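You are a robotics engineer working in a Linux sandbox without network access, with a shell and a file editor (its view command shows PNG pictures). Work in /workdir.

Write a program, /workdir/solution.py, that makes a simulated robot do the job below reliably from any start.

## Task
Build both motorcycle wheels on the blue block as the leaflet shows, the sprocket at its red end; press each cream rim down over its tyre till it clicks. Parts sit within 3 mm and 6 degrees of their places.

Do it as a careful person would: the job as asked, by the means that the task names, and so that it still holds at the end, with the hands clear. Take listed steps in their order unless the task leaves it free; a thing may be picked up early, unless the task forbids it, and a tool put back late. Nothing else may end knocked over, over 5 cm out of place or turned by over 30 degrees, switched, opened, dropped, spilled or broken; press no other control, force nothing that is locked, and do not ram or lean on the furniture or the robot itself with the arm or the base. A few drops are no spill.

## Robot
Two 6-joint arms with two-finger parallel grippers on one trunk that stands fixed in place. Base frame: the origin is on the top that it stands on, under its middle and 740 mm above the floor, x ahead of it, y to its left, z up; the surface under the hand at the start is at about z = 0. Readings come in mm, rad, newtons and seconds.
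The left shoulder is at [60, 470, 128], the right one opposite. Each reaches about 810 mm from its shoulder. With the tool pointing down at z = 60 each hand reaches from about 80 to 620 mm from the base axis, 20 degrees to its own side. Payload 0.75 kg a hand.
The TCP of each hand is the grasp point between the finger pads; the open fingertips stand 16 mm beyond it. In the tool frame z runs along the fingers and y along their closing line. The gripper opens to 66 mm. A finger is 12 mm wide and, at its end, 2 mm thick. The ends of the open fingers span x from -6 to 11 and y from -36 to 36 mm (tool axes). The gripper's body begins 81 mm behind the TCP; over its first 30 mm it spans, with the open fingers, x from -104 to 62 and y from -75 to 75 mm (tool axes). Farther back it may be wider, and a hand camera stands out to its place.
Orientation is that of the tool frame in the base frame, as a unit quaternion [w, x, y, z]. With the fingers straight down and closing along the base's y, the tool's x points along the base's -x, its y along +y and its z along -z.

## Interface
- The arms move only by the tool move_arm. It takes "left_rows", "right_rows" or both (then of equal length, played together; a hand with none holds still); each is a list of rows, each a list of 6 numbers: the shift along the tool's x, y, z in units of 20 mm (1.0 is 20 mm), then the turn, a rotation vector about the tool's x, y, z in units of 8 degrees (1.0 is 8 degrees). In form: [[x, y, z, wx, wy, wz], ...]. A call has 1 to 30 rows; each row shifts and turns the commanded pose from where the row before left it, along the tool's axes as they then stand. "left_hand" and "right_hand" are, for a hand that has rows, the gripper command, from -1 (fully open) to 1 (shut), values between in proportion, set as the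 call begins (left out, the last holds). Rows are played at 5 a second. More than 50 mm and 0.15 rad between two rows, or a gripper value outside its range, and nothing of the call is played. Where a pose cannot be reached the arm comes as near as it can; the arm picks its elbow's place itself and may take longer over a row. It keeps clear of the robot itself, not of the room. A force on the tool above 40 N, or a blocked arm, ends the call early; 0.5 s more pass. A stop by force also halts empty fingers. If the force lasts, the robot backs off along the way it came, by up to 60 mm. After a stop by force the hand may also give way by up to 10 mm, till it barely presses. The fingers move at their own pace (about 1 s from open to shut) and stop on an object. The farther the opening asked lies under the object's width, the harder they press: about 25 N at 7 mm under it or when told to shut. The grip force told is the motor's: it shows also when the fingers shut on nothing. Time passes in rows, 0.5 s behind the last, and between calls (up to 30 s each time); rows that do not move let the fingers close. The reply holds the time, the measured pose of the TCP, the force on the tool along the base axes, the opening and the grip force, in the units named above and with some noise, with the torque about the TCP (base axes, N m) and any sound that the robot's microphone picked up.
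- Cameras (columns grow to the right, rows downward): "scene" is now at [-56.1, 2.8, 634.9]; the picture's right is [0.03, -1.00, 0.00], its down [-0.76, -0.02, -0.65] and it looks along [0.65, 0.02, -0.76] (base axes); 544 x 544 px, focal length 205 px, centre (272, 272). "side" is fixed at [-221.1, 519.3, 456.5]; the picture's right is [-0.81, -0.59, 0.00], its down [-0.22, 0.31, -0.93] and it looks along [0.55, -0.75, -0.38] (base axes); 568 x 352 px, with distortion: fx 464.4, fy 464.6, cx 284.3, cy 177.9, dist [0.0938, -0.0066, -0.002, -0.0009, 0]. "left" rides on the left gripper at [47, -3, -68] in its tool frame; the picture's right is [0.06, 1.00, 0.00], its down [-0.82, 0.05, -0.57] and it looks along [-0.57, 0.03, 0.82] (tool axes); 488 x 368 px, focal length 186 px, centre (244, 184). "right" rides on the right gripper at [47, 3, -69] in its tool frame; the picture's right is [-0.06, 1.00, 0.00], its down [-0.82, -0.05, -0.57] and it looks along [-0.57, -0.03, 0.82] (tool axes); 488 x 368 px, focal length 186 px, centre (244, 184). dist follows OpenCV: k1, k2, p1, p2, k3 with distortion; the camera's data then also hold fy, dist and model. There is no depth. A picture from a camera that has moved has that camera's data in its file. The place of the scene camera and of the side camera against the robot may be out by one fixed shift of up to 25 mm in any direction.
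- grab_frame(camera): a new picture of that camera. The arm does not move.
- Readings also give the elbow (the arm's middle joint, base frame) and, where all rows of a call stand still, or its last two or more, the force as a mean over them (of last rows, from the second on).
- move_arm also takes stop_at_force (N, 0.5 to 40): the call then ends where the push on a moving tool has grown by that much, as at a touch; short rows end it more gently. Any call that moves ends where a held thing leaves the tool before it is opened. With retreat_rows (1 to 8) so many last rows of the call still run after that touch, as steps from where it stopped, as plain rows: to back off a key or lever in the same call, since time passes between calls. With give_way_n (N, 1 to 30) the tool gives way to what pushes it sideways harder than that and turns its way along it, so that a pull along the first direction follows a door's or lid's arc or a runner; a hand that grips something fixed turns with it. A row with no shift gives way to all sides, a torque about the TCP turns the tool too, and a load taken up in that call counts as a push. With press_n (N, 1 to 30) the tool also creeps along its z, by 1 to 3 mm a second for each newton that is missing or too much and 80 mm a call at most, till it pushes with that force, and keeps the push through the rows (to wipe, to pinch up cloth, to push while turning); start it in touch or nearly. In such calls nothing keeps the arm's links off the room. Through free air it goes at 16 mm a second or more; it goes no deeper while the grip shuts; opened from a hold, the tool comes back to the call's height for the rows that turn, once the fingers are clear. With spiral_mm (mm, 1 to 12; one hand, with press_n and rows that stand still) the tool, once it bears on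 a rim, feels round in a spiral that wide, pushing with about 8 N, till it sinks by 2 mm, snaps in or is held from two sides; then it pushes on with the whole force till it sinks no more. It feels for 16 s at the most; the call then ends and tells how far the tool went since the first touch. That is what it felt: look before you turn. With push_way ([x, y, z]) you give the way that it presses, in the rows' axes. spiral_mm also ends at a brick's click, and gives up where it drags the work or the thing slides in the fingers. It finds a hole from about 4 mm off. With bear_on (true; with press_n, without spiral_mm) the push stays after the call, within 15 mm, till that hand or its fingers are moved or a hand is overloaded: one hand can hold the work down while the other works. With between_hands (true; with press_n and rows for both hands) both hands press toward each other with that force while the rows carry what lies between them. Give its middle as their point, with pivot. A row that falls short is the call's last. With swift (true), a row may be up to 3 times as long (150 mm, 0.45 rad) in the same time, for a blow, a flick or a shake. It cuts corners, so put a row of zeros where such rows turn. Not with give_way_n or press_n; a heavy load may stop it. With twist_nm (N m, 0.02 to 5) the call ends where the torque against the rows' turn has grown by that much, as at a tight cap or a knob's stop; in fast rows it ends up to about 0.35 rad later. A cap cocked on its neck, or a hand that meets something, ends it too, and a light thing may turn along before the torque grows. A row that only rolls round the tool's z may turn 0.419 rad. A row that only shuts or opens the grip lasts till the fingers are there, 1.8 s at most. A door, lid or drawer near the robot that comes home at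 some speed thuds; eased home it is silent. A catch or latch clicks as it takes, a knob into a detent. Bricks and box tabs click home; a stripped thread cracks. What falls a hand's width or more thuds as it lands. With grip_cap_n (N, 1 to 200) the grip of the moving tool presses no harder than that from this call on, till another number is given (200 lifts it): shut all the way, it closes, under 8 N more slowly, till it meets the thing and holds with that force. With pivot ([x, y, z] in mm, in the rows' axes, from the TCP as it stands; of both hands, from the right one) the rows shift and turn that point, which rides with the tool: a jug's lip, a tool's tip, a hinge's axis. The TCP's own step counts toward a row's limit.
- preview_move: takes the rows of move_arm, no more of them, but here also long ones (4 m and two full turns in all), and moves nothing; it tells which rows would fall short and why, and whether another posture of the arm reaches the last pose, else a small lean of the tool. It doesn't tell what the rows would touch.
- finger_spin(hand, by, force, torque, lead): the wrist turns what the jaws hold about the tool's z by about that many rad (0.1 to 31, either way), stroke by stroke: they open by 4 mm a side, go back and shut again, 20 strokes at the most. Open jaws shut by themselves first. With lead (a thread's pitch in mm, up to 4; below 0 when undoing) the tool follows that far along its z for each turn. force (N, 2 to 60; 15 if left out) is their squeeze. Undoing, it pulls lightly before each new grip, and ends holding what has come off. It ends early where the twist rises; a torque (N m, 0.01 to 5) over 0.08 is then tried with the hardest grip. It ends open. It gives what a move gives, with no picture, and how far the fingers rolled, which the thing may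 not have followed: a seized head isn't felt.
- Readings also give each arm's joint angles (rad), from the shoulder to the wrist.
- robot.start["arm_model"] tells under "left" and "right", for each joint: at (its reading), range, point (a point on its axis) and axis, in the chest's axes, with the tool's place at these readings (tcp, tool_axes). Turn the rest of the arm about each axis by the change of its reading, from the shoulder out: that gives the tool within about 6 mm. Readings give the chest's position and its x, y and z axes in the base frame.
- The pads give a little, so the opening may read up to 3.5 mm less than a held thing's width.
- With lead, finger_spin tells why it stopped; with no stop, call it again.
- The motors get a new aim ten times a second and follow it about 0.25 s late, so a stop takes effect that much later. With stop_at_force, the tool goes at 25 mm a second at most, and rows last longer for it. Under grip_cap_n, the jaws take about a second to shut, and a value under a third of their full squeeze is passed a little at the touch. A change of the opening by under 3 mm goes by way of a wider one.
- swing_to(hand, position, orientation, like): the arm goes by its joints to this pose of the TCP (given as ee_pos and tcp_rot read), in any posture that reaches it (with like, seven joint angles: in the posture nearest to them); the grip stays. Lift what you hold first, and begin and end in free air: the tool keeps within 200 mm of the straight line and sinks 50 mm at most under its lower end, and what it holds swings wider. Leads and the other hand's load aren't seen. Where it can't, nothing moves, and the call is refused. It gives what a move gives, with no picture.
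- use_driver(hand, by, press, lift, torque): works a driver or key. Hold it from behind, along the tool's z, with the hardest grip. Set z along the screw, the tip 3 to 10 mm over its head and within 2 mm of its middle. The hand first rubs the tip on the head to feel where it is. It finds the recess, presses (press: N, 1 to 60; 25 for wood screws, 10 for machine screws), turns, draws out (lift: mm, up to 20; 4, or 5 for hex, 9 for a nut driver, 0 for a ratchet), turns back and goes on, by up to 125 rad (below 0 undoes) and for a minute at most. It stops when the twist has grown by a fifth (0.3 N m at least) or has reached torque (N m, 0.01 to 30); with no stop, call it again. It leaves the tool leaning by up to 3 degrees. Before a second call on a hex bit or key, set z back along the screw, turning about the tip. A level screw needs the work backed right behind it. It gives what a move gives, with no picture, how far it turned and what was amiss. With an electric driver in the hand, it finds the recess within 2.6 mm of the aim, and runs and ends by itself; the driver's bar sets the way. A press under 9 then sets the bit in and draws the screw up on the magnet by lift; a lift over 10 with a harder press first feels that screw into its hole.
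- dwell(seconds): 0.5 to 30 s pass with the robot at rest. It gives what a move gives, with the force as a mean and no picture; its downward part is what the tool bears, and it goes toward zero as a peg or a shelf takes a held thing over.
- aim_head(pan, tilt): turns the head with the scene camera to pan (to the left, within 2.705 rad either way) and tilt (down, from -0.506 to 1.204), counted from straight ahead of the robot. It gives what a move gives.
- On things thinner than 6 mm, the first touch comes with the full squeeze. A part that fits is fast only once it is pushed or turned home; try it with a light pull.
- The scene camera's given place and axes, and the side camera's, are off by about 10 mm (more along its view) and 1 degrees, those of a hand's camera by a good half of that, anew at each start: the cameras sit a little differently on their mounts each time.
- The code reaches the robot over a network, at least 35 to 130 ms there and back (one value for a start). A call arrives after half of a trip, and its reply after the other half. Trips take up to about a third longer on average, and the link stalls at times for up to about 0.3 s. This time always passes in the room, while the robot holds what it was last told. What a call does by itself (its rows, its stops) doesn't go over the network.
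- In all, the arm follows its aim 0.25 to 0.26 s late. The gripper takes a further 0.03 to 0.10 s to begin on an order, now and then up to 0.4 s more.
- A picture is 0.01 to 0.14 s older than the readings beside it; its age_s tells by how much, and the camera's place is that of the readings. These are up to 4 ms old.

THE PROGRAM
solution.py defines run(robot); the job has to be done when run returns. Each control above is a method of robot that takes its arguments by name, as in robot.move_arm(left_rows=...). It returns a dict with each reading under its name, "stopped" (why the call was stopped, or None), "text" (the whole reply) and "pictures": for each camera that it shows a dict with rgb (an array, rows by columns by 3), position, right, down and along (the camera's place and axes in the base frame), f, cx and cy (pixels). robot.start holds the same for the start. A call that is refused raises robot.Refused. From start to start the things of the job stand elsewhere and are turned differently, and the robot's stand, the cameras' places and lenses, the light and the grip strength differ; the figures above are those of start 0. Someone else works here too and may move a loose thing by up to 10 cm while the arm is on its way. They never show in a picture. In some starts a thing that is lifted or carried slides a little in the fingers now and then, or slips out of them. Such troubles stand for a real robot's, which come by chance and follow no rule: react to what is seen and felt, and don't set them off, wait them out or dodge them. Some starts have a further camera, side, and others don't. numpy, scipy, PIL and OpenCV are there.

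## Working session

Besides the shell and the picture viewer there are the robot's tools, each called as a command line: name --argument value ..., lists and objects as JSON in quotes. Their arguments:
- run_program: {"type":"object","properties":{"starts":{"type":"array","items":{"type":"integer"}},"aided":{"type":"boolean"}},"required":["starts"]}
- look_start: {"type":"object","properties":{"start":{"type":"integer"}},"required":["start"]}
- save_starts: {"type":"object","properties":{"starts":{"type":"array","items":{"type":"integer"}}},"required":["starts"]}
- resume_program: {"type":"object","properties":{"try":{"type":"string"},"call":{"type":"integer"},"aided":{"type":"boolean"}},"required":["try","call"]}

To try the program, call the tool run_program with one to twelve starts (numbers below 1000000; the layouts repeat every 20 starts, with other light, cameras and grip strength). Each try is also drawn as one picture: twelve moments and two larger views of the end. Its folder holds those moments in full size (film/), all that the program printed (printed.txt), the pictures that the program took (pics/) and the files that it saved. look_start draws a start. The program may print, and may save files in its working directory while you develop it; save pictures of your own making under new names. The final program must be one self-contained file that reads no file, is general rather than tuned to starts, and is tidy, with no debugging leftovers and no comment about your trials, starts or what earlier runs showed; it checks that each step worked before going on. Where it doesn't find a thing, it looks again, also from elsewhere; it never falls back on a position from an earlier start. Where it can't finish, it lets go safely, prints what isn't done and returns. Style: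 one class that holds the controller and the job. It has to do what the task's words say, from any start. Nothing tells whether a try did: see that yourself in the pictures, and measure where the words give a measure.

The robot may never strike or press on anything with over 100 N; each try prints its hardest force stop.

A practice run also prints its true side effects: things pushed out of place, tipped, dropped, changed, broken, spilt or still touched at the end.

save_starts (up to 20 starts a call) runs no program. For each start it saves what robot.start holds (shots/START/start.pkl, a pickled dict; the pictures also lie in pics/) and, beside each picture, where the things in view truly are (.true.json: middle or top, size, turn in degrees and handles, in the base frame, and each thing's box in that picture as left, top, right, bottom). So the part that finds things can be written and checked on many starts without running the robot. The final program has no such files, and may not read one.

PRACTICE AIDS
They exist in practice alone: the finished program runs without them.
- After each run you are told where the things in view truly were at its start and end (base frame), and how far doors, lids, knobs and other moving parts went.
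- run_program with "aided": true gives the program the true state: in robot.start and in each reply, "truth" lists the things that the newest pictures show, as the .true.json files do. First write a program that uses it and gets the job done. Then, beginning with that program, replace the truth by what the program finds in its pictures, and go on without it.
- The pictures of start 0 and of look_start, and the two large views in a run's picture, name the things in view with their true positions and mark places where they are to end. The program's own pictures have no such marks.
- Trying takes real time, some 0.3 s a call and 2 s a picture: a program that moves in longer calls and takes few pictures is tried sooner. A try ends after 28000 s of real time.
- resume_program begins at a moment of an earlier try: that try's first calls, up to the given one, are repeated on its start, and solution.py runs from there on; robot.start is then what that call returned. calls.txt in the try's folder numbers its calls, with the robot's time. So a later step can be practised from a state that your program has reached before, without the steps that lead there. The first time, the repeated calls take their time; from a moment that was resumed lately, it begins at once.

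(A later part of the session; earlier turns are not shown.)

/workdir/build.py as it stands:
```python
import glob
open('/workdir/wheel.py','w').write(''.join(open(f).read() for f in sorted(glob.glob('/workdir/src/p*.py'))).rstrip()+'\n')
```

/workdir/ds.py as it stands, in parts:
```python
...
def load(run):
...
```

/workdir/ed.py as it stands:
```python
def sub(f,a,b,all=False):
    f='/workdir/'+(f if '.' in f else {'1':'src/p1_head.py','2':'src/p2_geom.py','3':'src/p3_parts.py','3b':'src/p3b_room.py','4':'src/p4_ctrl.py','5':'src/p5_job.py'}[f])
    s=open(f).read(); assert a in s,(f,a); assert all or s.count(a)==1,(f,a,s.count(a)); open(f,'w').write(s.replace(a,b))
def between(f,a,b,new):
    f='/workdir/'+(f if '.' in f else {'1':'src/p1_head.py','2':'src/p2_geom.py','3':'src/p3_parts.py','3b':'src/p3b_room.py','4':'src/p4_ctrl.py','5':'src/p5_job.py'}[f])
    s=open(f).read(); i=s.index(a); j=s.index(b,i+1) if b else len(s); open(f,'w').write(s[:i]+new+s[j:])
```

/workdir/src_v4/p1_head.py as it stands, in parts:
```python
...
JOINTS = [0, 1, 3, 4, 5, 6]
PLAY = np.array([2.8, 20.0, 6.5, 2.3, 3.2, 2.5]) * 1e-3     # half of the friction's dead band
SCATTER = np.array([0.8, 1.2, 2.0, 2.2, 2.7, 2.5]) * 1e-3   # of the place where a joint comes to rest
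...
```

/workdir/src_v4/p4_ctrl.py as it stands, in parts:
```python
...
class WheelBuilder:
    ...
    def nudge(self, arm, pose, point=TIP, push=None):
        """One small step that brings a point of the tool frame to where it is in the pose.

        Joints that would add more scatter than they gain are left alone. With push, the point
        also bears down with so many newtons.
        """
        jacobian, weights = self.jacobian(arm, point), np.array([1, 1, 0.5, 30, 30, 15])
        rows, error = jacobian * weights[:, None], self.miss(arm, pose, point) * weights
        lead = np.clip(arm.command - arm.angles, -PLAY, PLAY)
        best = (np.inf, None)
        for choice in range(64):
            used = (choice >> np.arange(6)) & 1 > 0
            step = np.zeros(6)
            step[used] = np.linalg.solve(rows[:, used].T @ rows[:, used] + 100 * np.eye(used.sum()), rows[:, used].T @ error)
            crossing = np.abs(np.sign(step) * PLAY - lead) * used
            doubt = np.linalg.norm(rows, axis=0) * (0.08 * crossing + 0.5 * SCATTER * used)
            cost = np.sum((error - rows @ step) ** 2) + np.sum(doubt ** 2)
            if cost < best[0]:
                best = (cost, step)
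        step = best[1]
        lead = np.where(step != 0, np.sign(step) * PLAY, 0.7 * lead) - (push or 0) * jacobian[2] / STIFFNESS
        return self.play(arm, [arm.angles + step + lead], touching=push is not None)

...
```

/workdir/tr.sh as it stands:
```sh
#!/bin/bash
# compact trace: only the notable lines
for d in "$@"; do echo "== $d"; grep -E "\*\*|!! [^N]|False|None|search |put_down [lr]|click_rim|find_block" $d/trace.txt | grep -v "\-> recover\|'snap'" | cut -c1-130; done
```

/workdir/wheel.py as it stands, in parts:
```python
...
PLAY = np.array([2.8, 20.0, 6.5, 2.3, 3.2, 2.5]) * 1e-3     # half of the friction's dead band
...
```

View /workdir/v/a.png

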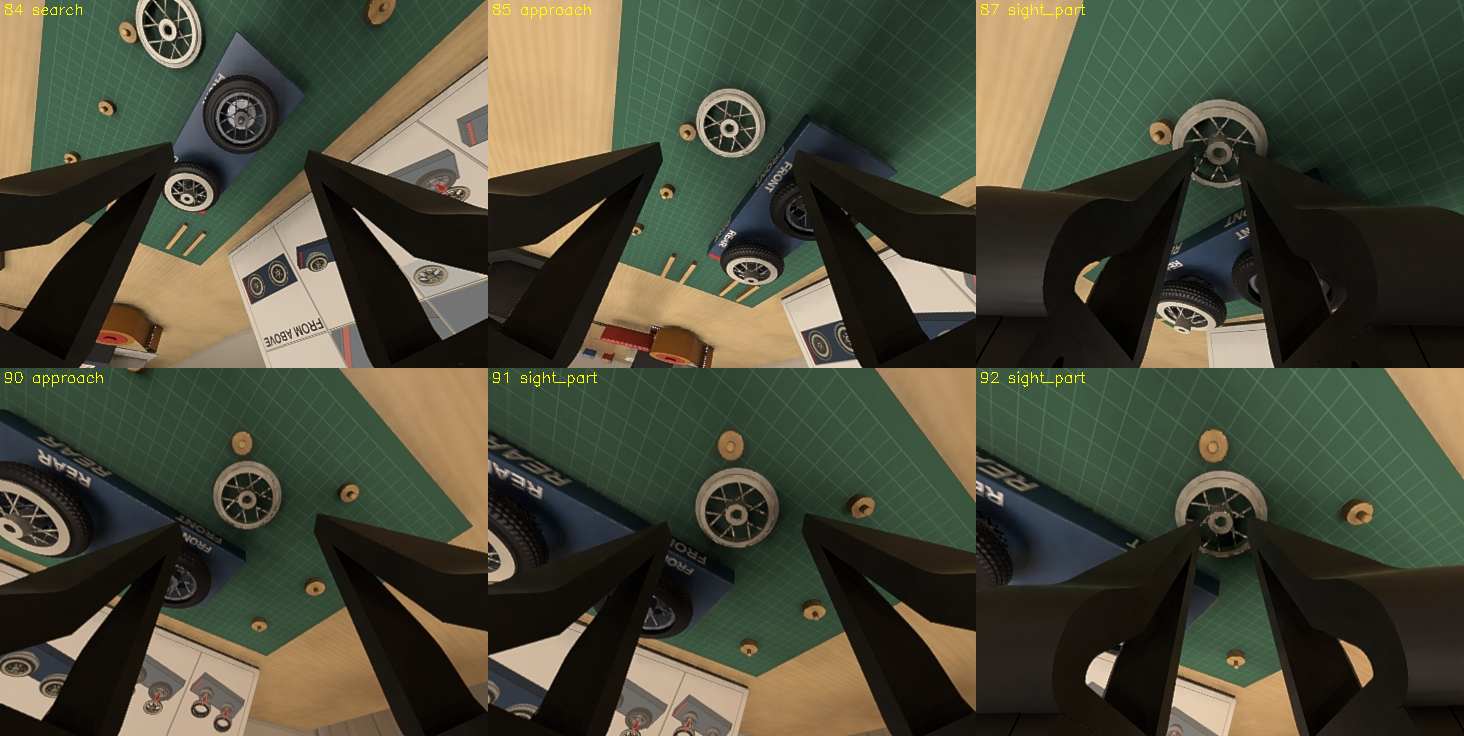

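```bash
cd /workdir && python3 - <<'EOF'
import pickle,numpy as np
np.set_printoptions(suppress=True,precision=2,linewidth=220)
L=pickle.load(open('runs/023_start8/log.pkl','rb'))
for p in L['plays']:
    if 250<p['call']<281: print(p['call'],p['by'],p['tip'],'lead',((p['sent']-p['a0'])*1e3).round(),'moved',((p['a1']-p['a0'])*1e3).round(),p['force'],p['w'])
print(p['a1'],[p['a1'] for p in L['plays'] if p['call']==270])
EOF
for d in runs/023*; do echo $d $(grep -c "settle" $d/trace.txt) $(grep -E "settle n=(9|1[0-9])" $d/trace.txt | wc -l) $(grep -c "settle n=[0-9]* False" $d/trace.txt) $(grep -c "pick False" $d/trace.txt) $(grep -c "thread False" $d/trace.txt) $(grep -c "put_down [lr]" $d/trace.txt); done
```

```text
251 follow [110.38  85.3   25.99] lead [   4.  -26.   91.   -1. -103.    3.] moved [  4.  -1.  87.  -3. -99.   2.] [3.2, -3.7, -2.3] 65.7
253 set_opening [110.9   84.16  26.1 ] lead [0. 0. 0. 0. 0. 0.] moved [-0.  0. -1.  2. -3. -0.] [5.6, -6.7, 0.0] 52.6
254 nudge [110.73  84.7   26.13] lead [ 0. -0.  1. -6.  2.  0.] moved [-1. -1.  2.  1.  1. -0.] [-2.7, 3.1, -1.3] 52.6
255 nudge [112.06  82.54  27.35] lead [ 1.  0. -1. -5. -7.  0.] moved [ 1. -0. -3. -0. -7.  0.] [0.8, -1.7, 0.1] 52.6
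256 nudge [111.06  84.66  27.94] lead [-0.  1. -2. -6. 11.  0.] moved [-0.  0. -3. -3. 13.  0.] [2.4, -3.9, -0.3] 52.6
257 nudge [110.88  85.13  24.23] lead [ -0.   0.  11.  -3. -11.  -0.] moved [ -0.   1.  11.  -0. -11.  -0.] [4.5, -5.3, 1.0] 52.6
258 nudge [111.54  84.47  30.3 ] lead [  0.  -0. -14.  -2.   7.   0.] moved [ -0.  -2. -17.  -0.  16.   0.] [-2.1, 1.7, -0.9] 52.6
259 nudge [110.14  85.88  20.45] lead [  0.   1.  19.  -1. -18.  -0.] moved [  0.   1.  30.   0. -27.   0.] [-0.3, 0.1, -0.2] 52.6
260 nudge [112.12  84.36  28.69] lead [  0.  -0. -27.  -1.  17.  -0.] moved [ -1.  -1. -26.  -0.  19.  -1.] [-4.2, 5.3, -1.5] 52.6
261 nudge [112.38  83.9   28.79] lead [ 1.  0. 13.  4. -9. -4.] moved [ 0.  0. -1.  0. -1. -1.] [1.5, -2.8, 1.3] 52.6
262 nudge [111.36  85.    25.73] lead [ 0.  0. 14.  3. -7. -2.] moved [-0.  0. 10.  1. -5. -0.] [1.7, -1.9, 0.5] 52.6
263 nudge [111.83  84.33  24.09] lead [  0.  -0.  19.   2. -21.  -4.] moved [ 0.  1.  3.  0. -8.  1.] [3.0, -3.9, 1.1] 52.6
264 nudge [111.82  84.42  19.8 ] lead [  0.  -1.  25.   1. -24.  -4.] moved [ -0.   1.  13.  -0. -15.  -0.] [3.5, -4.3, 0.9] 52.6
266 nudge [110.77  84.82  10.53] lead [  0.  -1.  20.   4. -21.  -4.] moved [ -1.   1.  27.   4. -30.  -2.] [7.2, -7.0, 4.9] 52.6
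267 nudge [113.02  84.29  17.78] lead [  1.  -1. -21.  -4.  17.  -2.] moved [ -0.  -2. -21.  -6.  18.   1.] [-1.1, 0.8, -0.6] 52.8
268 nudge [110.63  84.47  10.31] lead [  0.   0.  16.   7. -10.  -3.] moved [ -0.   2.  21.   8. -19.  -1.] [6.5, -6.0, 4.5] 52.8
269 nudge [112.22  82.89  21.14] lead [  0.  -1. -22.  -6.  19.  -2.] moved [ -0.  -3. -30.  -0.  28.   0.] [-5.4, 6.2, -0.4] 52.8
270 nudge [111.95  83.38  14.37] lead [  1.  -9.  27.  -4. -20.  -4.] moved [  0.   2.  18.  -1. -21.  -0.] [2.7, -2.5, 1.7] 52.8
271 nudge [110.67  86.22  13.28] lead [ 0. -8.  5. -4.  8. -2.] moved [-0. -0.  4. -4.  9.  0.] [-5.5, 5.6, -0.9] 52.8
272 nudge [111.8   83.61  13.16] lead [  0. -23.   3.   5. -11.  -1.] moved [ -0.   1.  -1.   4. -12.  -0.] [4.3, -6.0, 0.7] 52.8
273 nudge [110.42  85.8   10.45] lead [  0. -26.  12.  -4.  -1.  -1.] moved [-1. -0.  9. -0.  1. -0.] [5.7, -6.6, 0.3] 52.8
274 nudge [111.49  85.74  10.74] lead [  1. -28.   4.  -2.  -8.  -0.] moved [ 0. -1.  0. -4. -4.  0.] [3.4, -3.5, -0.4] 52.8
275 nudge [111.2   84.88  11.61] lead [  0. -27.   2.   6.  -2.  -0.] moved [-1.  0. -3.  5.  2. -1.] [3.1, -3.2, -1.2] 52.8
276 nudge [111.74  84.32  11.87] lead [  1. -26.  -2.   1.   0.  -4.] moved [-0. -1.  1. -0. -4. -0.] [4.4, -4.3, -1.2] 52.8
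277 nudge [110.5   85.39  11.03] lead [  0. -25.  -2.   1.   7.  -4.] moved [ 0. -3.  8.  0. -1.  0.] [7.4, -9.1, -0.5] 52.8
278 set_opening [110.29  84.9   11.3 ] lead [0. 0. 0. 0. 0. 0.] moved [-0. -1.  1.  3. -1. -0.] [-0.1, 0.8, -0.9] 63.6
279 follow [109.98  85.72  23.03] lead [ -0. -29. -32.  -0.  40.   0.] moved [ -0.  -9. -22.  -1.  35.   0.] [0.0, -0.7, -3.0] 63.6
280 follow [110.52  85.98  69.89] lead [   0.  -36. -130.   -0.  144.    3.] moved [  -1.  -19. -120.   -0.  137.    1.] [0.0, -0.5, -2.6] 63.6
[ 0.33 -0.51  2.05  0.05  1.55  0.27] [array([0.86, 0.87, 0.84, 0.04, 1.37, 2.37])]
runs/023_start12 46 2 1 0 1 2
runs/023_start2 46 1 0 4 0 1
runs/023_start3 42 4 0 0 0 0
runs/023_start4 44 1 0 1 0 1
runs/023_start5 42 2 0 0 0 1
runs/023_start6 44 3 0 0 0 0
runs/023_start7 42 3 0 3 0 1
runs/023_start8 70 7 2 19 0 0
```

```bash
cd /workdir && cat > t27.py <<'EOF'
import pickle,numpy as np,glob
from wheel import PLAY
np.set_printoptions(suppress=True,precision=1,linewidth=220)
# consecutive free nudges in which a joint moved both times: slack = commanded change - real change
for run in sorted(glob.glob('runs/02[23]*')):
    P=pickle.load(open(run+'/log.pkl','rb'))['plays']
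    for hand in('left','right'):
        rev=[[] for _ in range(6)]; same=[[] for _ in range(6)]
        for q,p in zip(P,P[1:]):
            if p['hand']==q['hand']==hand and p['by']=='nudge' and not p['touching'] and not q['touching'] and q['by'] in('nudge','follow'):
                m0,m1,d=q['a1']-q['a0'],p['a1']-p['a0'],p['sent']-p['c0']
                for j in range(6):
                    if abs(m0[j])>0.004 and abs(m1[j])>0.003:
                        (rev if m0[j]*m1[j]<0 else same)[j].append((d[j]-m1[j])*np.sign(m1[j])*1e3)
        f=lambda L:' '.join('%5.1f±%-4.1f(%2d)'%(np.mean(x)/2,np.std(x),len(x)) if len(x)>2 else ' '*14 for x in L)
        print(run[5:],hand[0],'rev',f([rev[j] for j in(1,2,4)]),'| same',f([same[j] for j in(1,2,4)]))
EOF
python3 t27.py
```

```text
022_start0 l rev                                              | same  -0.9±2.4 ( 3)   0.6±3.1 ( 5)   0.6±3.7 ( 9)
022_start0 r rev                 -0.5±8.9 (13)  -0.7±5.7 (30) | same  -1.1±4.1 (27)  -1.8±8.6 (33)  -1.3±6.6 (47)
022_start1 l rev                                              | same  -0.3±2.5 (14)  -0.4±5.1 ( 4)  -0.2±3.9 (10)
022_start1 r rev                                 1.6±2.8 ( 6) | same  -0.3±3.5 ( 8)   0.2±6.7 (15)  -0.0±5.9 (21)
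022_start18 l rev                                 0.3±4.3 (10) | same  -0.2±2.5 ( 7)                 -1.7±3.0 ( 3)
022_start18 r rev                                 1.0±3.1 ( 8) | same  -0.5±1.4 (14)  -0.6±3.2 (20)  -0.6±3.5 (30)
022_start19 l rev                                              | same  -0.6±3.4 ( 5)                 -0.8±3.9 ( 3)
022_start19 r rev                                 1.6±1.5 ( 5) | same  -0.4±1.6 ( 3)  -1.5±5.4 (12)  -1.0±5.1 (18)
023_start12 l rev                                              | same  -0.4±3.0 ( 3)                              
023_start12 r rev                  3.4±7.9 ( 8)   1.4±5.3 (13) | same  -0.1±2.6 (26)  -0.5±6.7 (21)  -0.5±6.0 (30)
023_start2 l rev                                 1.6±2.2 ( 3) | same  -0.1±2.7 (13)  -2.3±3.1 ( 4)  -1.8±6.4 ( 5)
023_start2 r rev                                 1.8±4.1 (12) | same  -0.2±2.7 (14)  -1.9±4.6 (10)  -0.7±5.0 (19)
023_start3 l rev                                 0.5±2.6 ( 9) | same  -0.7±3.8 (19)  -1.9±5.9 ( 7)  -0.7±6.3 (14)
023_start3 r rev                                 0.1±2.8 ( 5) | same  -0.5±1.8 (12)  -0.3±1.4 ( 4)  -0.9±3.3 (14)
023_start4 l rev                                 0.8±4.9 (11) | same  -0.6±1.9 ( 6)                 -2.5±4.1 ( 6)
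023_start4 r rev                                 0.6±3.6 (16) | same  -0.1±2.0 (26)  -1.4±5.2 (11)  -0.4±6.1 (32)
023_start5 l rev                                 0.9±6.9 ( 5) | same  -1.1±2.3 (10)  -2.8±1.3 ( 4)  -0.9±5.6 ( 6)
023_start5 r rev                                 1.9±3.0 ( 8) | same  -0.2±2.4 (16)  -0.9±4.6 ( 7)  -0.9±5.0 (18)
023_start6 l rev  13.9±2.3 ( 4)   3.7±10.0( 3)   1.1±4.6 (16) | same  -0.6±3.2 (17)  -1.1±4.7 (18)  -0.9±5.1 (33)
023_start6 r rev                                              | same  -0.5±2.9 ( 4)                 -0.7±3.9 ( 5)
023_start7 l rev                                 0.5±3.7 ( 4) | same  -0.2±3.2 ( 6)                 -1.7±3.8 ( 9)
023_start7 r rev                                 1.6±3.5 ( 6) | same  -0.6±2.5 (19)  -1.0±4.9 (14)  -1.1±4.0 (28)
023_start8 l rev                  0.2±5.2 ( 9)  -0.7±4.4 (19) | same  -0.4±2.2 (11)  -1.6±6.3 (16)  -1.0±6.5 (21)
023_start8 r rev                  0.8±5.0 ( 9)   0.1±4.7 (21) | same  -0.9±2.7 (26)  -1.3±4.7 (33)  -0.9±4.2 (39)
```

```bash
cd /workdir && cat > t28.py <<'EOF'
import pickle,numpy as np,glob
from wheel import PLAY
D=[]
for run in sorted(glob.glob('runs/02[123]*')):
    P=pickle.load(open(run+'/log.pkl','rb'))['plays']
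    for p in P:
        if p['by']=='nudge' and not p['touching']:
            s=p['sent']-p['a0']; used=np.abs(s)>PLAY*1.0001; step=(s-np.sign(s)*PLAY)*used
            D.append(np.array([step,p['a1']-p['a0'],np.clip(p['c0']-p['a0'],-PLAY,PLAY)/PLAY,p['a0']]))
D=np.array(D); pickle.dump(D,open('nudges.pkl','wb')); print(len(D))
for j in range(6):
    st,mv,ld=D[:,0,j]*1e3,D[:,1,j]*1e3,D[:,2,j]
    print('joint',j,'unused n=%d sd %.1f'%((st==0).sum(),mv[st==0].std()))
    for name,m0 in(('same',ld*np.sign(st)>0.4),('mid ',np.abs(ld)<=0.4),('rev ',ld*np.sign(st)<-0.4)):
        out=''
        for a,b in((0,2),(2,4),(4,8),(8,14),(14,50)):
            m=m0&(np.abs(st)>a)&(np.abs(st)<=b); e=((mv-st)*np.sign(st))[m]
            out+=' | %d-%d: %5.1f±%-4.1f(%3d)'%(a,b,e.mean(),e.std(),m.sum()) if m.sum()>4 else ' |'+' '*22
        print('   ',name,out)
EOF
python3 t28.py
```

```text
2958
joint 0 unused n=2067 sd 0.7
    same  | 0-2:  -0.0±1.1 (380) | 2-4:  -0.3±1.7 ( 97) | 4-8:  -0.5±2.3 ( 42) | 8-14:   0.7±1.9 ( 15) |                      
    mid   | 0-2:   0.4±1.4 (134) | 2-4:  -0.1±1.8 ( 58) | 4-8:   0.7±1.8 ( 48) | 8-14:  -0.8±2.8 ( 12) | 14-50:  -0.6±1.2 (  6)
    rev   | 0-2:   1.4±2.1 ( 20) | 2-4:   1.0±2.5 ( 43) | 4-8:   0.9±2.2 ( 25) | 8-14:   0.7±1.3 (  6) |                      
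joint 1 unused n=1692 sd 0.7
    same  | 0-2:   1.0±2.0 (127) | 2-4:   0.2±2.4 (184) | 4-8:   0.0±3.0 (290) | 8-14:   0.1±2.8 (276) | 14-50:   0.3±2.9 ( 84)
    mid   |                       | 2-4:   0.2±3.4 ( 41) | 4-8:  -0.6±2.7 ( 39) | 8-14:   0.3±3.1 (118) | 14-50:   0.1±3.5 ( 43)
    rev   |                       | 2-4:   4.3±4.3 ( 10) | 4-8:   8.4±5.1 ( 15) | 8-14:   9.4±4.5 ( 23) | 14-50:   6.5±3.8 ( 13)
joint 2 unused n=1993 sd 1.6
    same  | 0-2:   1.1±2.3 ( 40) | 2-4:   0.8±3.7 (102) | 4-8:   0.2±4.6 (141) | 8-14:   0.2±5.4 (129) | 14-50:  -2.0±5.7 (175)
    mid   | 0-2:   3.2±3.8 (  6) | 2-4:   1.3±4.2 ( 37) | 4-8:   1.2±4.3 ( 78) | 8-14:   0.4±5.7 ( 56) | 14-50:  -1.1±4.0 ( 79)
    rev   |                       | 2-4:   3.1±3.8 ( 13) | 4-8:   2.9±5.4 ( 60) | 8-14:   4.5±8.1 ( 16) | 14-50:  -1.4±5.6 ( 25)
joint 3 unused n=1751 sd 1.6
    same  | 0-2:   0.0±2.3 (186) | 2-4:  -0.7±2.6 (319) | 4-8:   0.1±3.1 (104) | 8-14:  -0.8±3.9 ( 45) | 14-50:  -1.0±5.2 ( 20)
    mid   | 0-2:   0.2±2.3 ( 73) | 2-4:   0.2±2.9 (127) | 4-8:   0.4±3.0 (117) | 8-14:   0.9±3.8 ( 28) | 14-50:   0.8±2.7 ( 15)
    rev   | 0-2:   0.7±2.4 ( 37) | 2-4:   0.5±2.9 ( 78) | 4-8:   0.2±3.8 ( 28) | 8-14:  -0.5±4.4 ( 16) | 14-50:   0.7±2.9 ( 14)
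joint 4 unused n=901 sd 2.8
    same  | 0-2:   0.8±3.3 ( 57) | 2-4:   0.2±3.2 (289) | 4-8:   0.6±4.2 (347) | 8-14:   0.0±4.3 (180) | 14-50:  -1.0±5.0 (277)
    mid   | 0-2:   0.7±4.0 ( 19) | 2-4:   0.6±3.6 (124) | 4-8:   1.2±4.4 (192) | 8-14:   0.1±4.6 ( 69) | 14-50:  -1.1±5.5 ( 66)
    rev   | 0-2:   0.4±3.1 ( 12) | 2-4:   0.2±3.7 (135) | 4-8:   0.7±4.2 (175) | 8-14:   1.0±4.9 ( 44) | 14-50:  -0.3±4.6 ( 48)
joint 5 unused n=1152 sd 1.7
    same  | 0-2:  -0.3±2.2 (399) | 2-4:  -0.8±2.8 (418) | 4-8:   0.8±4.2 (141) | 8-14:   1.2±4.9 ( 43) | 14-50:  -2.4±4.1 ( 11)
    mid   | 0-2:   0.4±2.8 (181) | 2-4:   0.6±3.4 (163) | 4-8:   1.4±3.9 ( 95) | 8-14:  -0.9±4.0 ( 19) | 14-50:  -0.6±3.6 ( 16)
    rev   | 0-2:   0.7±3.0 (128) | 2-4:   0.1±3.3 (129) | 4-8:  -0.2±5.0 ( 36) | 8-14:  -2.5±4.2 ( 12) | 14-50:   0.2±5.9 ( 12)
```

```bash
cd /workdir && cat > e5.py <<'EOF'
from ed import *
sub('1','PLAY = np.array([2.8, 20.0, 6.5, 2.3, 3.2, 2.5]) * 1e-3 ','PLAY = np.array([2.4, 17.0, 5.5, 2.3, 3.2, 2.5]) * 1e-3 ')
sub('4','(0.08 * crossing + 0.5 * SCATTER * used)','(0.06 * crossing + 0.4 * SCATTER * used + 0.12 * np.abs(step))')
EOF
python3 e5.py && python3 build.py && echo '{}' > cfg.json && cat > st.py <<'EOF'
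import sys,re,glob,numpy as np,pickle
for pre in sys.argv[1:]:
    n=[];bad=0;T=[]
    for d in sorted(glob.glob('runs/%s_*'%pre)):
        s=open(d+'/trace.txt').read(); n+=[int(x) for x in re.findall(r'settle n=(\d+)',s)]; bad+=len(re.findall(r'settle n=\d+ False',s))
    n=np.array(n); print(pre,'settles',len(n),'mean %.2f'%n.mean(),'>=6: %.3f'%(n>=6).mean(),'>=9: %.3f'%(n>=9).mean(),'failed',bad)
EOF
python3 st.py 021 022 023
```

```text
021 settles 290 mean 2.93 >=6: 0.148 >=9: 0.055 failed 1
022 settles 152 mean 3.04 >=6: 0.151 >=9: 0.039 failed 0
023 settles 376 mean 3.06 >=6: 0.165 >=9: 0.061 failed 3
```

run_program --starts '[20,21,22,23,24,25,26,27,28,29]'

```text
start 20: the program ran to its end; ended at 690 s after 525 calls; force stops 0; side effects: none; picture: runs/024_start20/film.png
truly, at the start (base frame, mm): brake drum middle [253.0, -12.0, 23.0], turned -90.0 degrees; chain sprocket middle [253.0, -80.0, 23.0], turned -90.0 degrees; grey wheel core middle [338.0, 199.0, 5.0], turned 2.0 degrees; treaded tyre middle [348.0, -277.0, 15.0], turned 43.0 degrees; grey wheel core middle [372.0, 94.0, 20.0], turned -32.0 degrees; treaded tyre middle [206.0, -257.0, 16.0], turned 23.0 degrees; cream wheel rim middle [199.0, -120.0, 17.0], turned 5.0 degrees; cream wheel rim middle [267.0, -159.0, 17.0], turned 99.0 degrees; wheel block middle [355.0, -50.0, 34.0], turned -90.0 degrees; wheel project board middle [325.0, -50.0, 12.0], turned -90.0 degrees; wheel leaflet middle [592.0, -75.0, 133.0], turned -88.0 degrees
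truly, at the end (base frame, mm): brake drum middle [355.0, -5.0, 34.0], turned -89.0 degrees; chain sprocket middle [356.0, -93.0, 34.0], turned -90.0 degrees; grey wheel core middle [355.0, -93.0, 43.0], turned 2.0 degrees; treaded tyre middle [355.0, -5.0, 46.0], turned 34.0 degrees; grey wheel core middle [355.0, -5.0, 43.0], turned -48.0 degrees; treaded tyre middle [355.0, -94.0, 46.0], turned 25.0 degrees; cream wheel rim middle [355.0, -93.0, 55.0], turned 5.0 degrees; cream wheel rim middle [355.0, -5.0, 55.0], turned 99.0 degrees; red tape gun middle [369.0, -606.0, 29.0], turned 10.0 degrees; wheel block middle [355.0, -49.0, 34.0], turned -90.0 degrees; wheel project board middle [325.0, -50.0, 12.0], turned -90.0 degrees; address label middle [360.0, -790.0, 75.0], turned -90.0 degrees; brown carton left top flap middle [215.0, -795.0, 9.0], turned to 0.0 degrees (shut 90.0, open 0.0)
truly, parts that move: brown carton left top flap turns from 90 (shut) to 0 (open) degrees: 0 at the start, 0 to 0 on the way, 0 at the end
Both wheels are built and have clicked.

start 21: the program ran to its end; ended at 711 s after 510 calls; force stops 0; side effects: none; picture: runs/024_start21/film.png
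truly, at the start (base frame, mm): brake drum middle [253.0, 38.0, 23.0], turned -90.0 degrees; chain sprocket middle [253.0, -30.0, 23.0], turned -90.0 degrees; grey wheel core middle [431.0, 249.0, 5.0], turned 18.0 degrees; treaded tyre middle [416.0, -157.0, 24.0], turned -131.0 degrees; grey wheel core middle [269.0, 188.0, 16.0], turned -143.0 degrees; treaded tyre middle [270.0, -202.0, 21.0], turned 17.0 degrees; cream wheel rim middle [180.0, 187.0, 12.0], turned 48.0 degrees; cream wheel rim middle [163.0, -148.0, 6.0], turned -143.0 degrees; red tape gun middle [369.0, -556.0, 29.0], turned 10.0 degrees; address label middle [360.0, -740.0, 75.0], turned -90.0 degrees; label feeder middle [386.0, -740.0, 38.0], turned -90.0 degrees; brown carton left top flap middle [215.0, -745.0, 9.0], turned to 0.0 degrees (shut 90.0, open 0.0); brown carton front top flap middle [219.0, -780.0, 2.0], turned to 0.0 degrees (shut 90.0, open 0.0); brown carton left wall middle [125.0, -745.0, 9.0], turned to 2.0 degrees (shut 90.0, open 0.0)
truly, at the end (base frame, mm): brake drum middle [355.0, 44.0, 34.0], turned -71.0 degrees; chain sprocket middle [355.0, -44.0, 34.0], turned -90.0 degrees; grey wheel core middle [355.0, -44.0, 43.0], turned -113.0 degrees; treaded tyre middle [355.0, 44.0, 46.0], turned 154.0 degrees; grey wheel core middle [355.0, 44.0, 43.0], turned -147.0 degrees; treaded tyre middle [355.0, -45.0, 46.0], turned 17.0 degrees; cream wheel rim middle [355.0, 44.0, 55.0], turned 46.0 degrees; cream wheel rim middle [355.0, -44.0, 55.0], turned -144.0 degrees; red tape gun middle [369.0, -556.0, 29.0], turned 10.0 degrees; address label middle [360.0, -740.0, 75.0], turned -90.0 degrees; brown carton left top flap middle [215.0, -745.0, 9.0], turned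 to 0.0 degrees (shut 90.0, open 0.0); label feeder middle [386.0, -740.0, 38.0], turned -90.0 degrees; brown carton left wall middle [125.0, -745.0, 9.0], turned to 2.0 degrees (shut 90.0, open 0.0); brown carton front top flap middle [219.0, -780.0, 2.0], turned to 0.0 degrees (shut 90.0, open 0.0)
truly, parts that move: brown carton left top flap turns from 90 (shut) to 0 (open) degrees: 0 at the start, 0 to 0 on the way, 0 at the end; brown carton front top flap turns from 90 (shut) to 0 (open) degrees: 0 at the start, 0 to 0 on the way, 0 at the end; brown carton left wall turns from 90 (shut) to 0 (open) degrees: 2 at the start, 2 to 2 on the way, 2 at the end; brown carton left bottom flap turns from 90 (shut) to 0 (open) degrees: 0 at the start, 0 to 0 on the way, 0 at the end
Both wheels are built and have clicked.

start 22: the program ran to its end; ended at 625 s after 465 calls; force stops 0; side effects: none; picture: runs/024_start22/film.png
truly, at the start (base frame, mm): brake drum middle [153.0, -12.0, 23.0], turned -90.0 degrees; chain sprocket middle [153.0, -80.0, 23.0], turned -90.0 degrees; grey wheel core middle [242.0, 85.0, 16.0], turned 147.0 degrees; treaded tyre middle [321.0, -231.0, 21.0], turned -108.0 degrees; grey wheel core middle [344.0, 183.0, 12.0], turned -8.0 degrees; treaded tyre middle [197.0, -258.0, 22.0], turned 13.0 degrees; cream wheel rim middle [221.0, 196.0, 6.0], turned -130.0 degrees; cream wheel rim middle [39.0, -175.0, 6.0], turned 23.0 degrees; wheel leaflet middle [508.0, -23.0, 133.0], turned -90.0 degrees; wheel block middle [255.0, -50.0, 34.0], turned -90.0 degrees; wheel project board middle [225.0, -50.0, 12.0], turned -90.0 degrees
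truly, at the end (base frame, mm): brake drum middle [255.0, -5.0, 34.0], turned -90.0 degrees; chain sprocket middle [255.0, -93.0, 34.0], turned -90.0 degrees; grey wheel core middle [255.0, -6.0, 43.0], turned 147.0 degrees; treaded tyre middle [255.0, -6.0, 46.0], turned -140.0 degrees; grey wheel core middle [255.0, -94.0, 43.0], turned 45.0 degrees; treaded tyre middle [255.0, -94.0, 46.0], turned 13.0 degrees; cream wheel rim middle [255.0, -6.0, 55.0], turned -129.0 degrees; cream wheel rim middle [255.0, -94.0, 55.0], turned 24.0 degrees; red tape gun middle [269.0, -606.0, 29.0], turned 10.0 degrees; wheel block middle [255.0, -50.0, 34.0], turned -90.0 degrees; wheel project board middle [225.0, -50.0, 12.0], turned -90.0 degrees; address label middle [260.0, -790.0, 75.0], turned -90.0 degrees; label feeder middle [286.0, -790.0, 38.0], turned -90.0 degrees
Both wheels are built and have clicked.

start 23: the program ran to its end; ended at 579 s after 432 calls; force stops 0; side effects: none; picture: runs/024_start23/film.png
truly, at the start (base frame, mm): brake drum middle [203.0, 38.0, 23.0], turned -90.0 degrees; chain sprocket middle [203.0, -30.0, 23.0], turned -90.0 degrees; grey wheel core middle [389.0, -122.0, 16.0], turned 65.0 degrees; treaded tyre middle [359.0, -248.0, 11.0], turned 86.0 degrees; grey wheel core middle [241.0, 259.0, 5.0], turned -84.0 degrees; treaded tyre middle [109.0, -109.0, 6.0], turned -128.0 degrees; cream wheel rim middle [153.0, 113.0, 17.0], turned -64.0 degrees; cream wheel rim middle [222.0, -94.0, 17.0], turned -77.0 degrees; wheel block middle [305.0, 0.0, 34.0], turned -90.0 degrees; wheel project board middle [275.0, 0.0, 12.0], turned -90.0 degrees; wheel leaflet middle [555.0, 45.0, 133.0], turned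 -88.0 degrees
truly, at the end (base frame, mm): brake drum middle [305.0, 44.0, 34.0], turned -90.0 degrees; chain sprocket middle [305.0, -44.0, 34.0], turned -90.0 degrees; grey wheel core middle [305.0, -44.0, 43.0], turned 64.0 degrees; treaded tyre middle [305.0, -44.0, 46.0], turned 86.0 degrees; grey wheel core middle [305.0, 44.0, 43.0], turned -83.0 degrees; treaded tyre middle [305.0, 44.0, 46.0], turned -127.0 degrees; cream wheel rim middle [305.0, 44.0, 55.0], turned -64.0 degrees; cream wheel rim middle [305.0, -44.0, 55.0], turned -76.0 degrees; red tape gun middle [319.0, -556.0, 29.0], turned 10.0 degrees; address label middle [310.0, -740.0, 75.0], turned -90.0 degrees; label feeder middle [336.0, -740.0, 38.0], turned -90.0 degrees; brown carton left top flap middle [165.0, -745.0, 9.0], turned to 0.0 degrees (shut 90.0, open 0.0); brown carton left wall middle [75.0, -745.0, 9.0], turned to 2.0 degrees (shut 90.0, open 0.0); brown carton front top flap middle [169.0, -780.0, 2.0], turned to 0.0 degrees (shut 90.0, open 0.0)
truly, parts that move: brown carton left wall turns from 90 (shut) to 0 (open) degrees: 2 at the start, 2 to 2 on the way, 2 at the end; brown carton left top flap turns from 90 (shut) to 0 (open) degrees: 0 at the start, 0 to 0 on the way, 0 at the end; brown carton front top flap turns from 90 (shut) to 0 (open) degrees: 0 at the start, 0 to 0 on the way, 0 at the end
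Both wheels are built and have clicked.

start 24: the program ran to its end; ended at 627 s after 465 calls; force stops 0; side effects: none; picture: runs/024_start24/film.png
truly, at the start (base frame, mm): brake drum middle [203.0, -12.0, 23.0], turned -90.0 degrees; chain sprocket middle [203.0, -80.0, 23.0], turned -90.0 degrees; grey wheel core middle [345.0, 110.0, 23.0], turned -90.0 degrees; treaded tyre middle [280.0, -188.0, 21.0], turned 101.0 degrees; grey wheel core middle [240.0, 81.0, 16.0], turned -4.0 degrees; treaded tyre middle [300.0, -307.0, 6.0], turned 95.0 degrees; cream wheel rim middle [308.0, 194.0, 6.0], turned 129.0 degrees; cream wheel rim middle [134.0, -169.0, 13.0], turned -19.0 degrees; wheel block middle [305.0, -50.0, 34.0], turned -90.0 degrees; wheel project board middle [275.0, -50.0, 12.0], turned -90.0 degrees; wheel leaflet middle [534.0, -123.0, 133.0], turned -89.0 degrees
truly, at the end (base frame, mm): brake drum middle [305.0, -6.0, 34.0], turned -90.0 degrees; chain sprocket middle [305.0, -94.0, 34.0], turned -90.0 degrees; grey wheel core middle [305.0, -94.0, 43.0], turned -87.0 degrees; treaded tyre middle [305.0, -95.0, 46.0], turned 101.0 degrees; grey wheel core middle [305.0, -6.0, 43.0], turned -5.0 degrees; treaded tyre middle [305.0, -6.0, 46.0], turned 95.0 degrees; cream wheel rim middle [305.0, -6.0, 55.0], turned 129.0 degrees; cream wheel rim middle [305.0, -94.0, 55.0], turned -16.0 degrees; red tape gun middle [319.0, -606.0, 29.0], turned 10.0 degrees; wheel block middle [305.0, -50.0, 34.0], turned -90.0 degrees; wheel leaflet middle [534.0, -123.0, 133.0], turned -89.0 degrees; address label middle [310.0, -790.0, 75.0], turned -90.0 degrees; wheel project board middle [275.0, -50.0, 12.0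], turned -90.0 degrees; label feeder middle [336.0, -790.0, 38.0], turned -90.0 degrees
Both wheels are built and have clicked.

start 25: the program ran to its end; ended at 605 s after 455 calls; force stops 0; side effects: none; picture: runs/024_start25/film.png
truly, at the start (base frame, mm): brake drum middle [153.0, -12.0, 23.0], turned -90.0 degrees; chain sprocket middle [153.0, -80.0, 23.0], turned -90.0 degrees; grey wheel core middle [286.0, 186.0, 12.0], turned 166.0 degrees; treaded tyre middle [40.0, -189.0, 6.0], turned -165.0 degrees; grey wheel core middle [259.0, 101.0, 16.0], turned 132.0 degrees; treaded tyre middle [195.0, -314.0, 6.0], turned -116.0 degrees; cream wheel rim middle [132.0, 138.0, 17.0], turned -78.0 degrees; cream wheel rim middle [297.0, -261.0, 20.0], turned -27.0 degrees; wheel block middle [255.0, -50.0, 34.0], turned -90.0 degrees; wheel project board middle [225.0, -50.0, 12.0], turned -90.0 degrees; wheel leaflet middle [484.0, -20.0, 133.0], turned -90.0 degrees
truly, at the end (base frame, mm): brake drum middle [255.0, -5.0, 34.0], turned -90.0 degrees; chain sprocket middle [256.0, -94.0, 34.0], turned -91.0 degrees; grey wheel core middle [255.0, -94.0, 43.0], turned 166.0 degrees; treaded tyre middle [255.0, -94.0, 46.0], turned -163.0 degrees; grey wheel core middle [255.0, -6.0, 43.0], turned 139.0 degrees; treaded tyre middle [255.0, -6.0, 46.0], turned -112.0 degrees; cream wheel rim middle [255.0, -6.0, 55.0], turned -78.0 degrees; cream wheel rim middle [255.0, -94.0, 55.0], turned -26.0 degrees; red tape gun middle [269.0, -606.0, 29.0], turned 10.0 degrees; wheel block middle [255.0, -50.0, 34.0], turned -90.0 degrees; wheel project board middle [225.0, -50.0, 12.0], turned -90.0 degrees; address label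 middle [260.0, -790.0, 75.0], turned -90.0 degrees; label feeder middle [286.0, -790.0, 38.0], turned -90.0 degrees
Both wheels are built and have clicked.

start 26: the program ran to its end; ended at 560 s after 409 calls; force stops 0; side effects: none; picture: runs/024_start26/film.png
truly, at the start (base frame, mm): brake drum middle [203.0, 88.0, 23.0], turned -90.0 degrees; chain sprocket middle [203.0, 20.0, 23.0], turned -90.0 degrees; grey wheel core middle [322.0, 302.0, 5.0], turned -170.0 degrees; treaded tyre middle [308.0, -206.0, 6.0], turned -162.0 degrees; grey wheel core middle [187.0, 237.0, 16.0], turned -46.0 degrees; treaded tyre middle [198.0, -109.0, 17.0], turned -101.0 degrees; cream wheel rim middle [269.0, 253.0, 17.0], turned 106.0 degrees; cream wheel rim middle [167.0, 146.0, 19.0], turned 163.0 degrees; red tape gun middle [319.0, -506.0, 29.0], turned 10.0 degrees; address label middle [310.0, -690.0, 75.0], turned -90.0 degrees; label feeder middle [336.0, -690.0, 38.0], turned -90.0 degrees; brown carton left top flap middle [165.0, -695.0, 9.0], turned to 0.0 degrees (shut 90.0, open 0.0); brown carton front top flap middle [169.0, -730.0, 2.0], turned to 0.0 degrees (shut 90.0, open 0.0); wheel leaflet middle [556.0, 122.0, 133.0], turned -87.0 degrees; wheel block middle [305.0, 50.0, 34.0], turned -90.0 degrees; brown carton left wall middle [75.0, -695.0, 9.0], turned to 2.0 degrees (shut 90.0, open 0.0)
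truly, at the end (base frame, mm): brake drum middle [305.0, 93.0, 34.0], turned -90.0 degrees; chain sprocket middle [305.0, 6.0, 34.0], turned -90.0 degrees; grey wheel core middle [305.0, 6.0, 43.0], turned 103.0 degrees; treaded tyre middle [305.0, 6.0, 46.0], turned -162.0 degrees; grey wheel core middle [305.0, 94.0, 43.0], turned -43.0 degrees; treaded tyre middle [305.0, 94.0, 46.0], turned -100.0 degrees; cream wheel rim middle [305.0, 6.0, 55.0], turned 106.0 degrees; cream wheel rim middle [305.0, 94.0, 55.0], turned 164.0 degrees; red tape gun middle [319.0, -506.0, 29.0], turned 10.0 degrees; address label middle [310.0, -690.0, 75.0], turned -90.0 degrees; label feeder middle [336.0, -690.0, 38.0], turned -90.0 degrees; brown carton left top flap middle [165.0, -695.0, 9.0], turned to 0.0 degrees (shut 90.0, open 0.0); brown carton left wall middle [75.0, -695.0, 9.0], turned to 2.0 degrees (shut 90.0, open 0.0); brown carton front top flap middle [169.0, -730.0, 2.0], turned to 0.0 degrees (shut 90.0, open 0.0); wheel block middle [305.0, 50.0, 34.0], turned -90.0 degrees; wheel project board middle [275.0, 50.0, 12.0], turned -90.0 degrees
truly, parts that move: brown carton left top flap turns from 90 (shut) to 0 (open) degrees: 0 at the start, 0 to 0 on the way, 0 at the end; brown carton front top flap turns from 90 (shut) to 0 (open) degrees: 0 at the start, 0 to 0 on the way, 0 at the end; brown carton left wall turns from 90 (shut) to 0 (open) degrees: 2 at the start, 2 to 2 on the way, 2 at the end
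Both wheels are built and have clicked.

start 27: the program ran to its end; ended at 626 s after 479 calls; force stops 0; side effects: none; picture: runs/024_start27/film.png
truly, at the start (base frame, mm): brake drum middle [153.0, -12.0, 23.0], turned -90.0 degrees; chain sprocket middle [153.0, -80.0, 23.0], turned -90.0 degrees; grey wheel core middle [323.0, 169.0, 16.0], turned -43.0 degrees; treaded tyre middle [310.0, -313.0, 6.0], turned -167.0 degrees; grey wheel core middle [267.0, 88.0, 16.0], turned -50.0 degrees; treaded tyre middle [136.0, -235.0, 17.0], turned 87.0 degrees; cream wheel rim middle [140.0, 163.0, 17.0], turned -151.0 degrees; cream wheel rim middle [40.0, -152.0, 6.0], turned -21.0 degrees; wheel block middle [255.0, -50.0, 34.0], turned -90.0 degrees; wheel project board middle [225.0, -50.0, 12.0], turned -90.0 degrees; wheel leaflet middle [486.0, -118.0, 133.0], turned -93.0 degrees
truly, at the end (base frame, mm): brake drum middle [256.0, -6.0, 34.0], turned -98.0 degrees; chain sprocket middle [255.0, -94.0, 34.0], turned -90.0 degrees; grey wheel core middle [255.0, -94.0, 43.0], turned -2.0 degrees; treaded tyre middle [256.0, -94.0, 46.0], turned -166.0 degrees; grey wheel core middle [255.0, -5.0, 43.0], turned -51.0 degrees; treaded tyre middle [255.0, -5.0, 46.0], turned 69.0 degrees; cream wheel rim middle [255.0, -5.0, 55.0], turned -151.0 degrees; cream wheel rim middle [255.0, -94.0, 55.0], turned -22.0 degrees; red tape gun middle [269.0, -606.0, 29.0], turned 10.0 degrees; wheel leaflet middle [486.0, -118.0, 133.0], turned -93.0 degrees; wheel block middle [255.0, -50.0, 34.0], turned -90.0 degrees; wheel project board middle [225.0, -50.0, 12.0], turned -90.0 degrees; address label middle [260.0, -790.0,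 75.0], turned -90.0 degrees; label feeder middle [286.0, -790.0, 38.0], turned -90.0 degrees
Both wheels are built and have clicked.

start 28: the program ran to its end; ended at 575 s after 409 calls; force stops 0; side effects: none; picture: runs/024_start28/film.png
truly, at the start (base frame, mm): brake drum middle [253.0, -12.0, 23.0], turned -90.0 degrees; chain sprocket middle [253.0, -80.0, 23.0], turned -90.0 degrees; grey wheel core middle [436.0, 34.0, 16.0], turned 90.0 degrees; treaded tyre middle [241.0, -176.0, 21.0], turned 64.0 degrees; grey wheel core middle [275.0, 161.0, 16.0], turned 160.0 degrees; treaded tyre middle [351.0, -297.0, 11.0], turned 165.0 degrees; cream wheel rim middle [162.0, -205.0, 6.0], turned 90.0 degrees; cream wheel rim middle [275.0, 86.0, 17.0], turned -5.0 degrees; wheel block middle [355.0, -50.0, 34.0], turned -90.0 degrees; wheel project board middle [325.0, -50.0, 12.0], turned -90.0 degrees; wheel leaflet middle [589.0, -18.0, 133.0], turned -93.0 degrees
truly, at the end (base frame, mm): brake drum middle [355.0, -6.0, 34.0], turned -91.0 degrees; chain sprocket middle [355.0, -94.0, 34.0], turned -90.0 degrees; grey wheel core middle [355.0, -94.0, 43.0], turned 89.0 degrees; treaded tyre middle [355.0, -94.0, 46.0], turned 64.0 degrees; grey wheel core middle [355.0, -6.0, 43.0], turned 161.0 degrees; treaded tyre middle [355.0, -6.0, 46.0], turned 164.0 degrees; cream wheel rim middle [355.0, -94.0, 55.0], turned 90.0 degrees; cream wheel rim middle [355.0, -6.0, 55.0], turned -5.0 degrees; red tape gun middle [369.0, -606.0, 29.0], turned 10.0 degrees; wheel block middle [355.0, -50.0, 34.0], turned -90.0 degrees; wheel project board middle [325.0, -50.0, 12.0], turned -90.0 degrees; address label middle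 [360.0, -790.0, 75.0], turned -90.0 degrees; brown carton left top flap middle [215.0, -795.0, 9.0], turned to 0.0 degrees (shut 90.0, open 0.0)
truly, parts that move: brown carton left top flap turns from 90 (shut) to 0 (open) degrees: 0 at the start, 0 to 0 on the way, 0 at the end
Both wheels are built and have clicked.

start 29: the program ran to its end; ended at 655 s after 518 calls; force stops 0; side effects: none; picture: runs/024_start29/film.png
truly, at the start (base frame, mm): brake drum middle [253.0, -12.0, 23.0], turned -90.0 degrees; chain sprocket middle [253.0, -80.0, 23.0], turned -90.0 degrees; grey wheel core middle [282.0, 111.0, 20.0], turned 33.0 degrees; treaded tyre middle [423.0, -266.0, 19.0], turned 83.0 degrees; grey wheel core middle [421.0, 199.0, 5.0], turned 1.0 degrees; treaded tyre middle [273.0, -232.0, 22.0], turned 178.0 degrees; cream wheel rim middle [189.0, -186.0, 15.0], turned -134.0 degrees; cream wheel rim middle [198.0, -34.0, 17.0], turned -90.0 degrees; wheel block middle [355.0, -50.0, 34.0], turned -90.0 degrees; wheel project board middle [325.0, -50.0, 12.0], turned -90.0 degrees; wheel leaflet middle [590.0, -40.0, 133.0], turned -96.0 degrees
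truly, at the end (base frame, mm): brake drum middle [355.0, -5.0, 34.0], turned -100.0 degrees; chain sprocket middle [355.0, -93.0, 34.0], turned -97.0 degrees; grey wheel core middle [355.0, -6.0, 43.0], turned 32.0 degrees; treaded tyre middle [355.0, -94.0, 46.0], turned 126.0 degrees; grey wheel core middle [355.0, -94.0, 43.0], turned 1.0 degrees; treaded tyre middle [355.0, -6.0, 46.0], turned 177.0 degrees; cream wheel rim middle [355.0, -6.0, 55.0], turned -137.0 degrees; cream wheel rim middle [355.0, -94.0, 55.0], turned -90.0 degrees; red tape gun middle [369.0, -606.0, 29.0], turned 10.0 degrees; wheel block middle [355.0, -50.0, 34.0], turned -90.0 degrees; wheel project board middle [325.0, -50.0, 12.0], turned -90.0 degrees; address label middle [360.0, -790.0, 75.0], turned -90.0 degrees; brown carton left top flap middle [215.0, -795.0, 9.0], turned to 0.0 degrees (shut 90.0, open 0.0)
truly, parts that move: brown carton left top flap turns from 90 (shut) to 0 (open) degrees: 0 at the start, 0 to 0 on the way, 0 at the end
Both wheels are built and have clicked.
```

```bash
cd /workdir; cp wheel.py good_v4.py; rm -rf src_v4; cp -r src src_v4; python3 st.py 024; ./tr.sh runs/024* | cut -c1-110 | grep -v "put_down [lr]"
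```

```text
024 settles 340 mean 3.76 >=6: 0.238 >=9: 0.144 failed 0
== runs/024_start20
 271.9 c200  v31  -> mount False
 377.8 c282  v44    view pick tracked False [0. 0. 0.]
 434.9 c327  v51  -> mount False
 493.7 c365  v58  -> mount False
== runs/024_start21
 248.4 c157  v29    view sight_part tracked False [ 0.  0. -0.]
 264.5 c173  v30    view sight_part tracked False [ 0.  0. -0.]
 279.2 c187  v31    view pick tracked False [ 0.  0. -0.]
 281.4 c188  v31  -> mount False
 470.6 c333  v51  -> mount False
 481.0 c336  v51      !! stopped in row 9 (right hand): the held thing left the tool; the commanded pose is no
 481.0 c336  v51      carry False [[91, -158, 45], [-47, -129, 47], [-172, -41, 45]]
 481.0 c336  v51    -> put_down False
== runs/024_start22
 262.1 c186  v31  -> mount False
 447.9 c326  v52    !! stopped in row 11 (right hand): the held thing left the tool; the commanded pose is now
 447.9 c326  v52    carry False [[94, -181, 44], [101, -91, 37]]
 447.9 c326  v52  -> mount False
== runs/024_start23
== runs/024_start24
== runs/024_start25
 258.7 c184  v31  -> mount False
== runs/024_start26
== runs/024_start27
 277.0 c201  v31  -> mount False
== runs/024_start28
== runs/024_start29
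 292.0 c221  v31  -> mount False
 379.9 c286  v41  -> pick False
 406.1 c303  v46    view sight_part tracked False [-0.  0.  0.]
 419.9 c317  v47    view pick tracked False [-0.  0.  0.]
```

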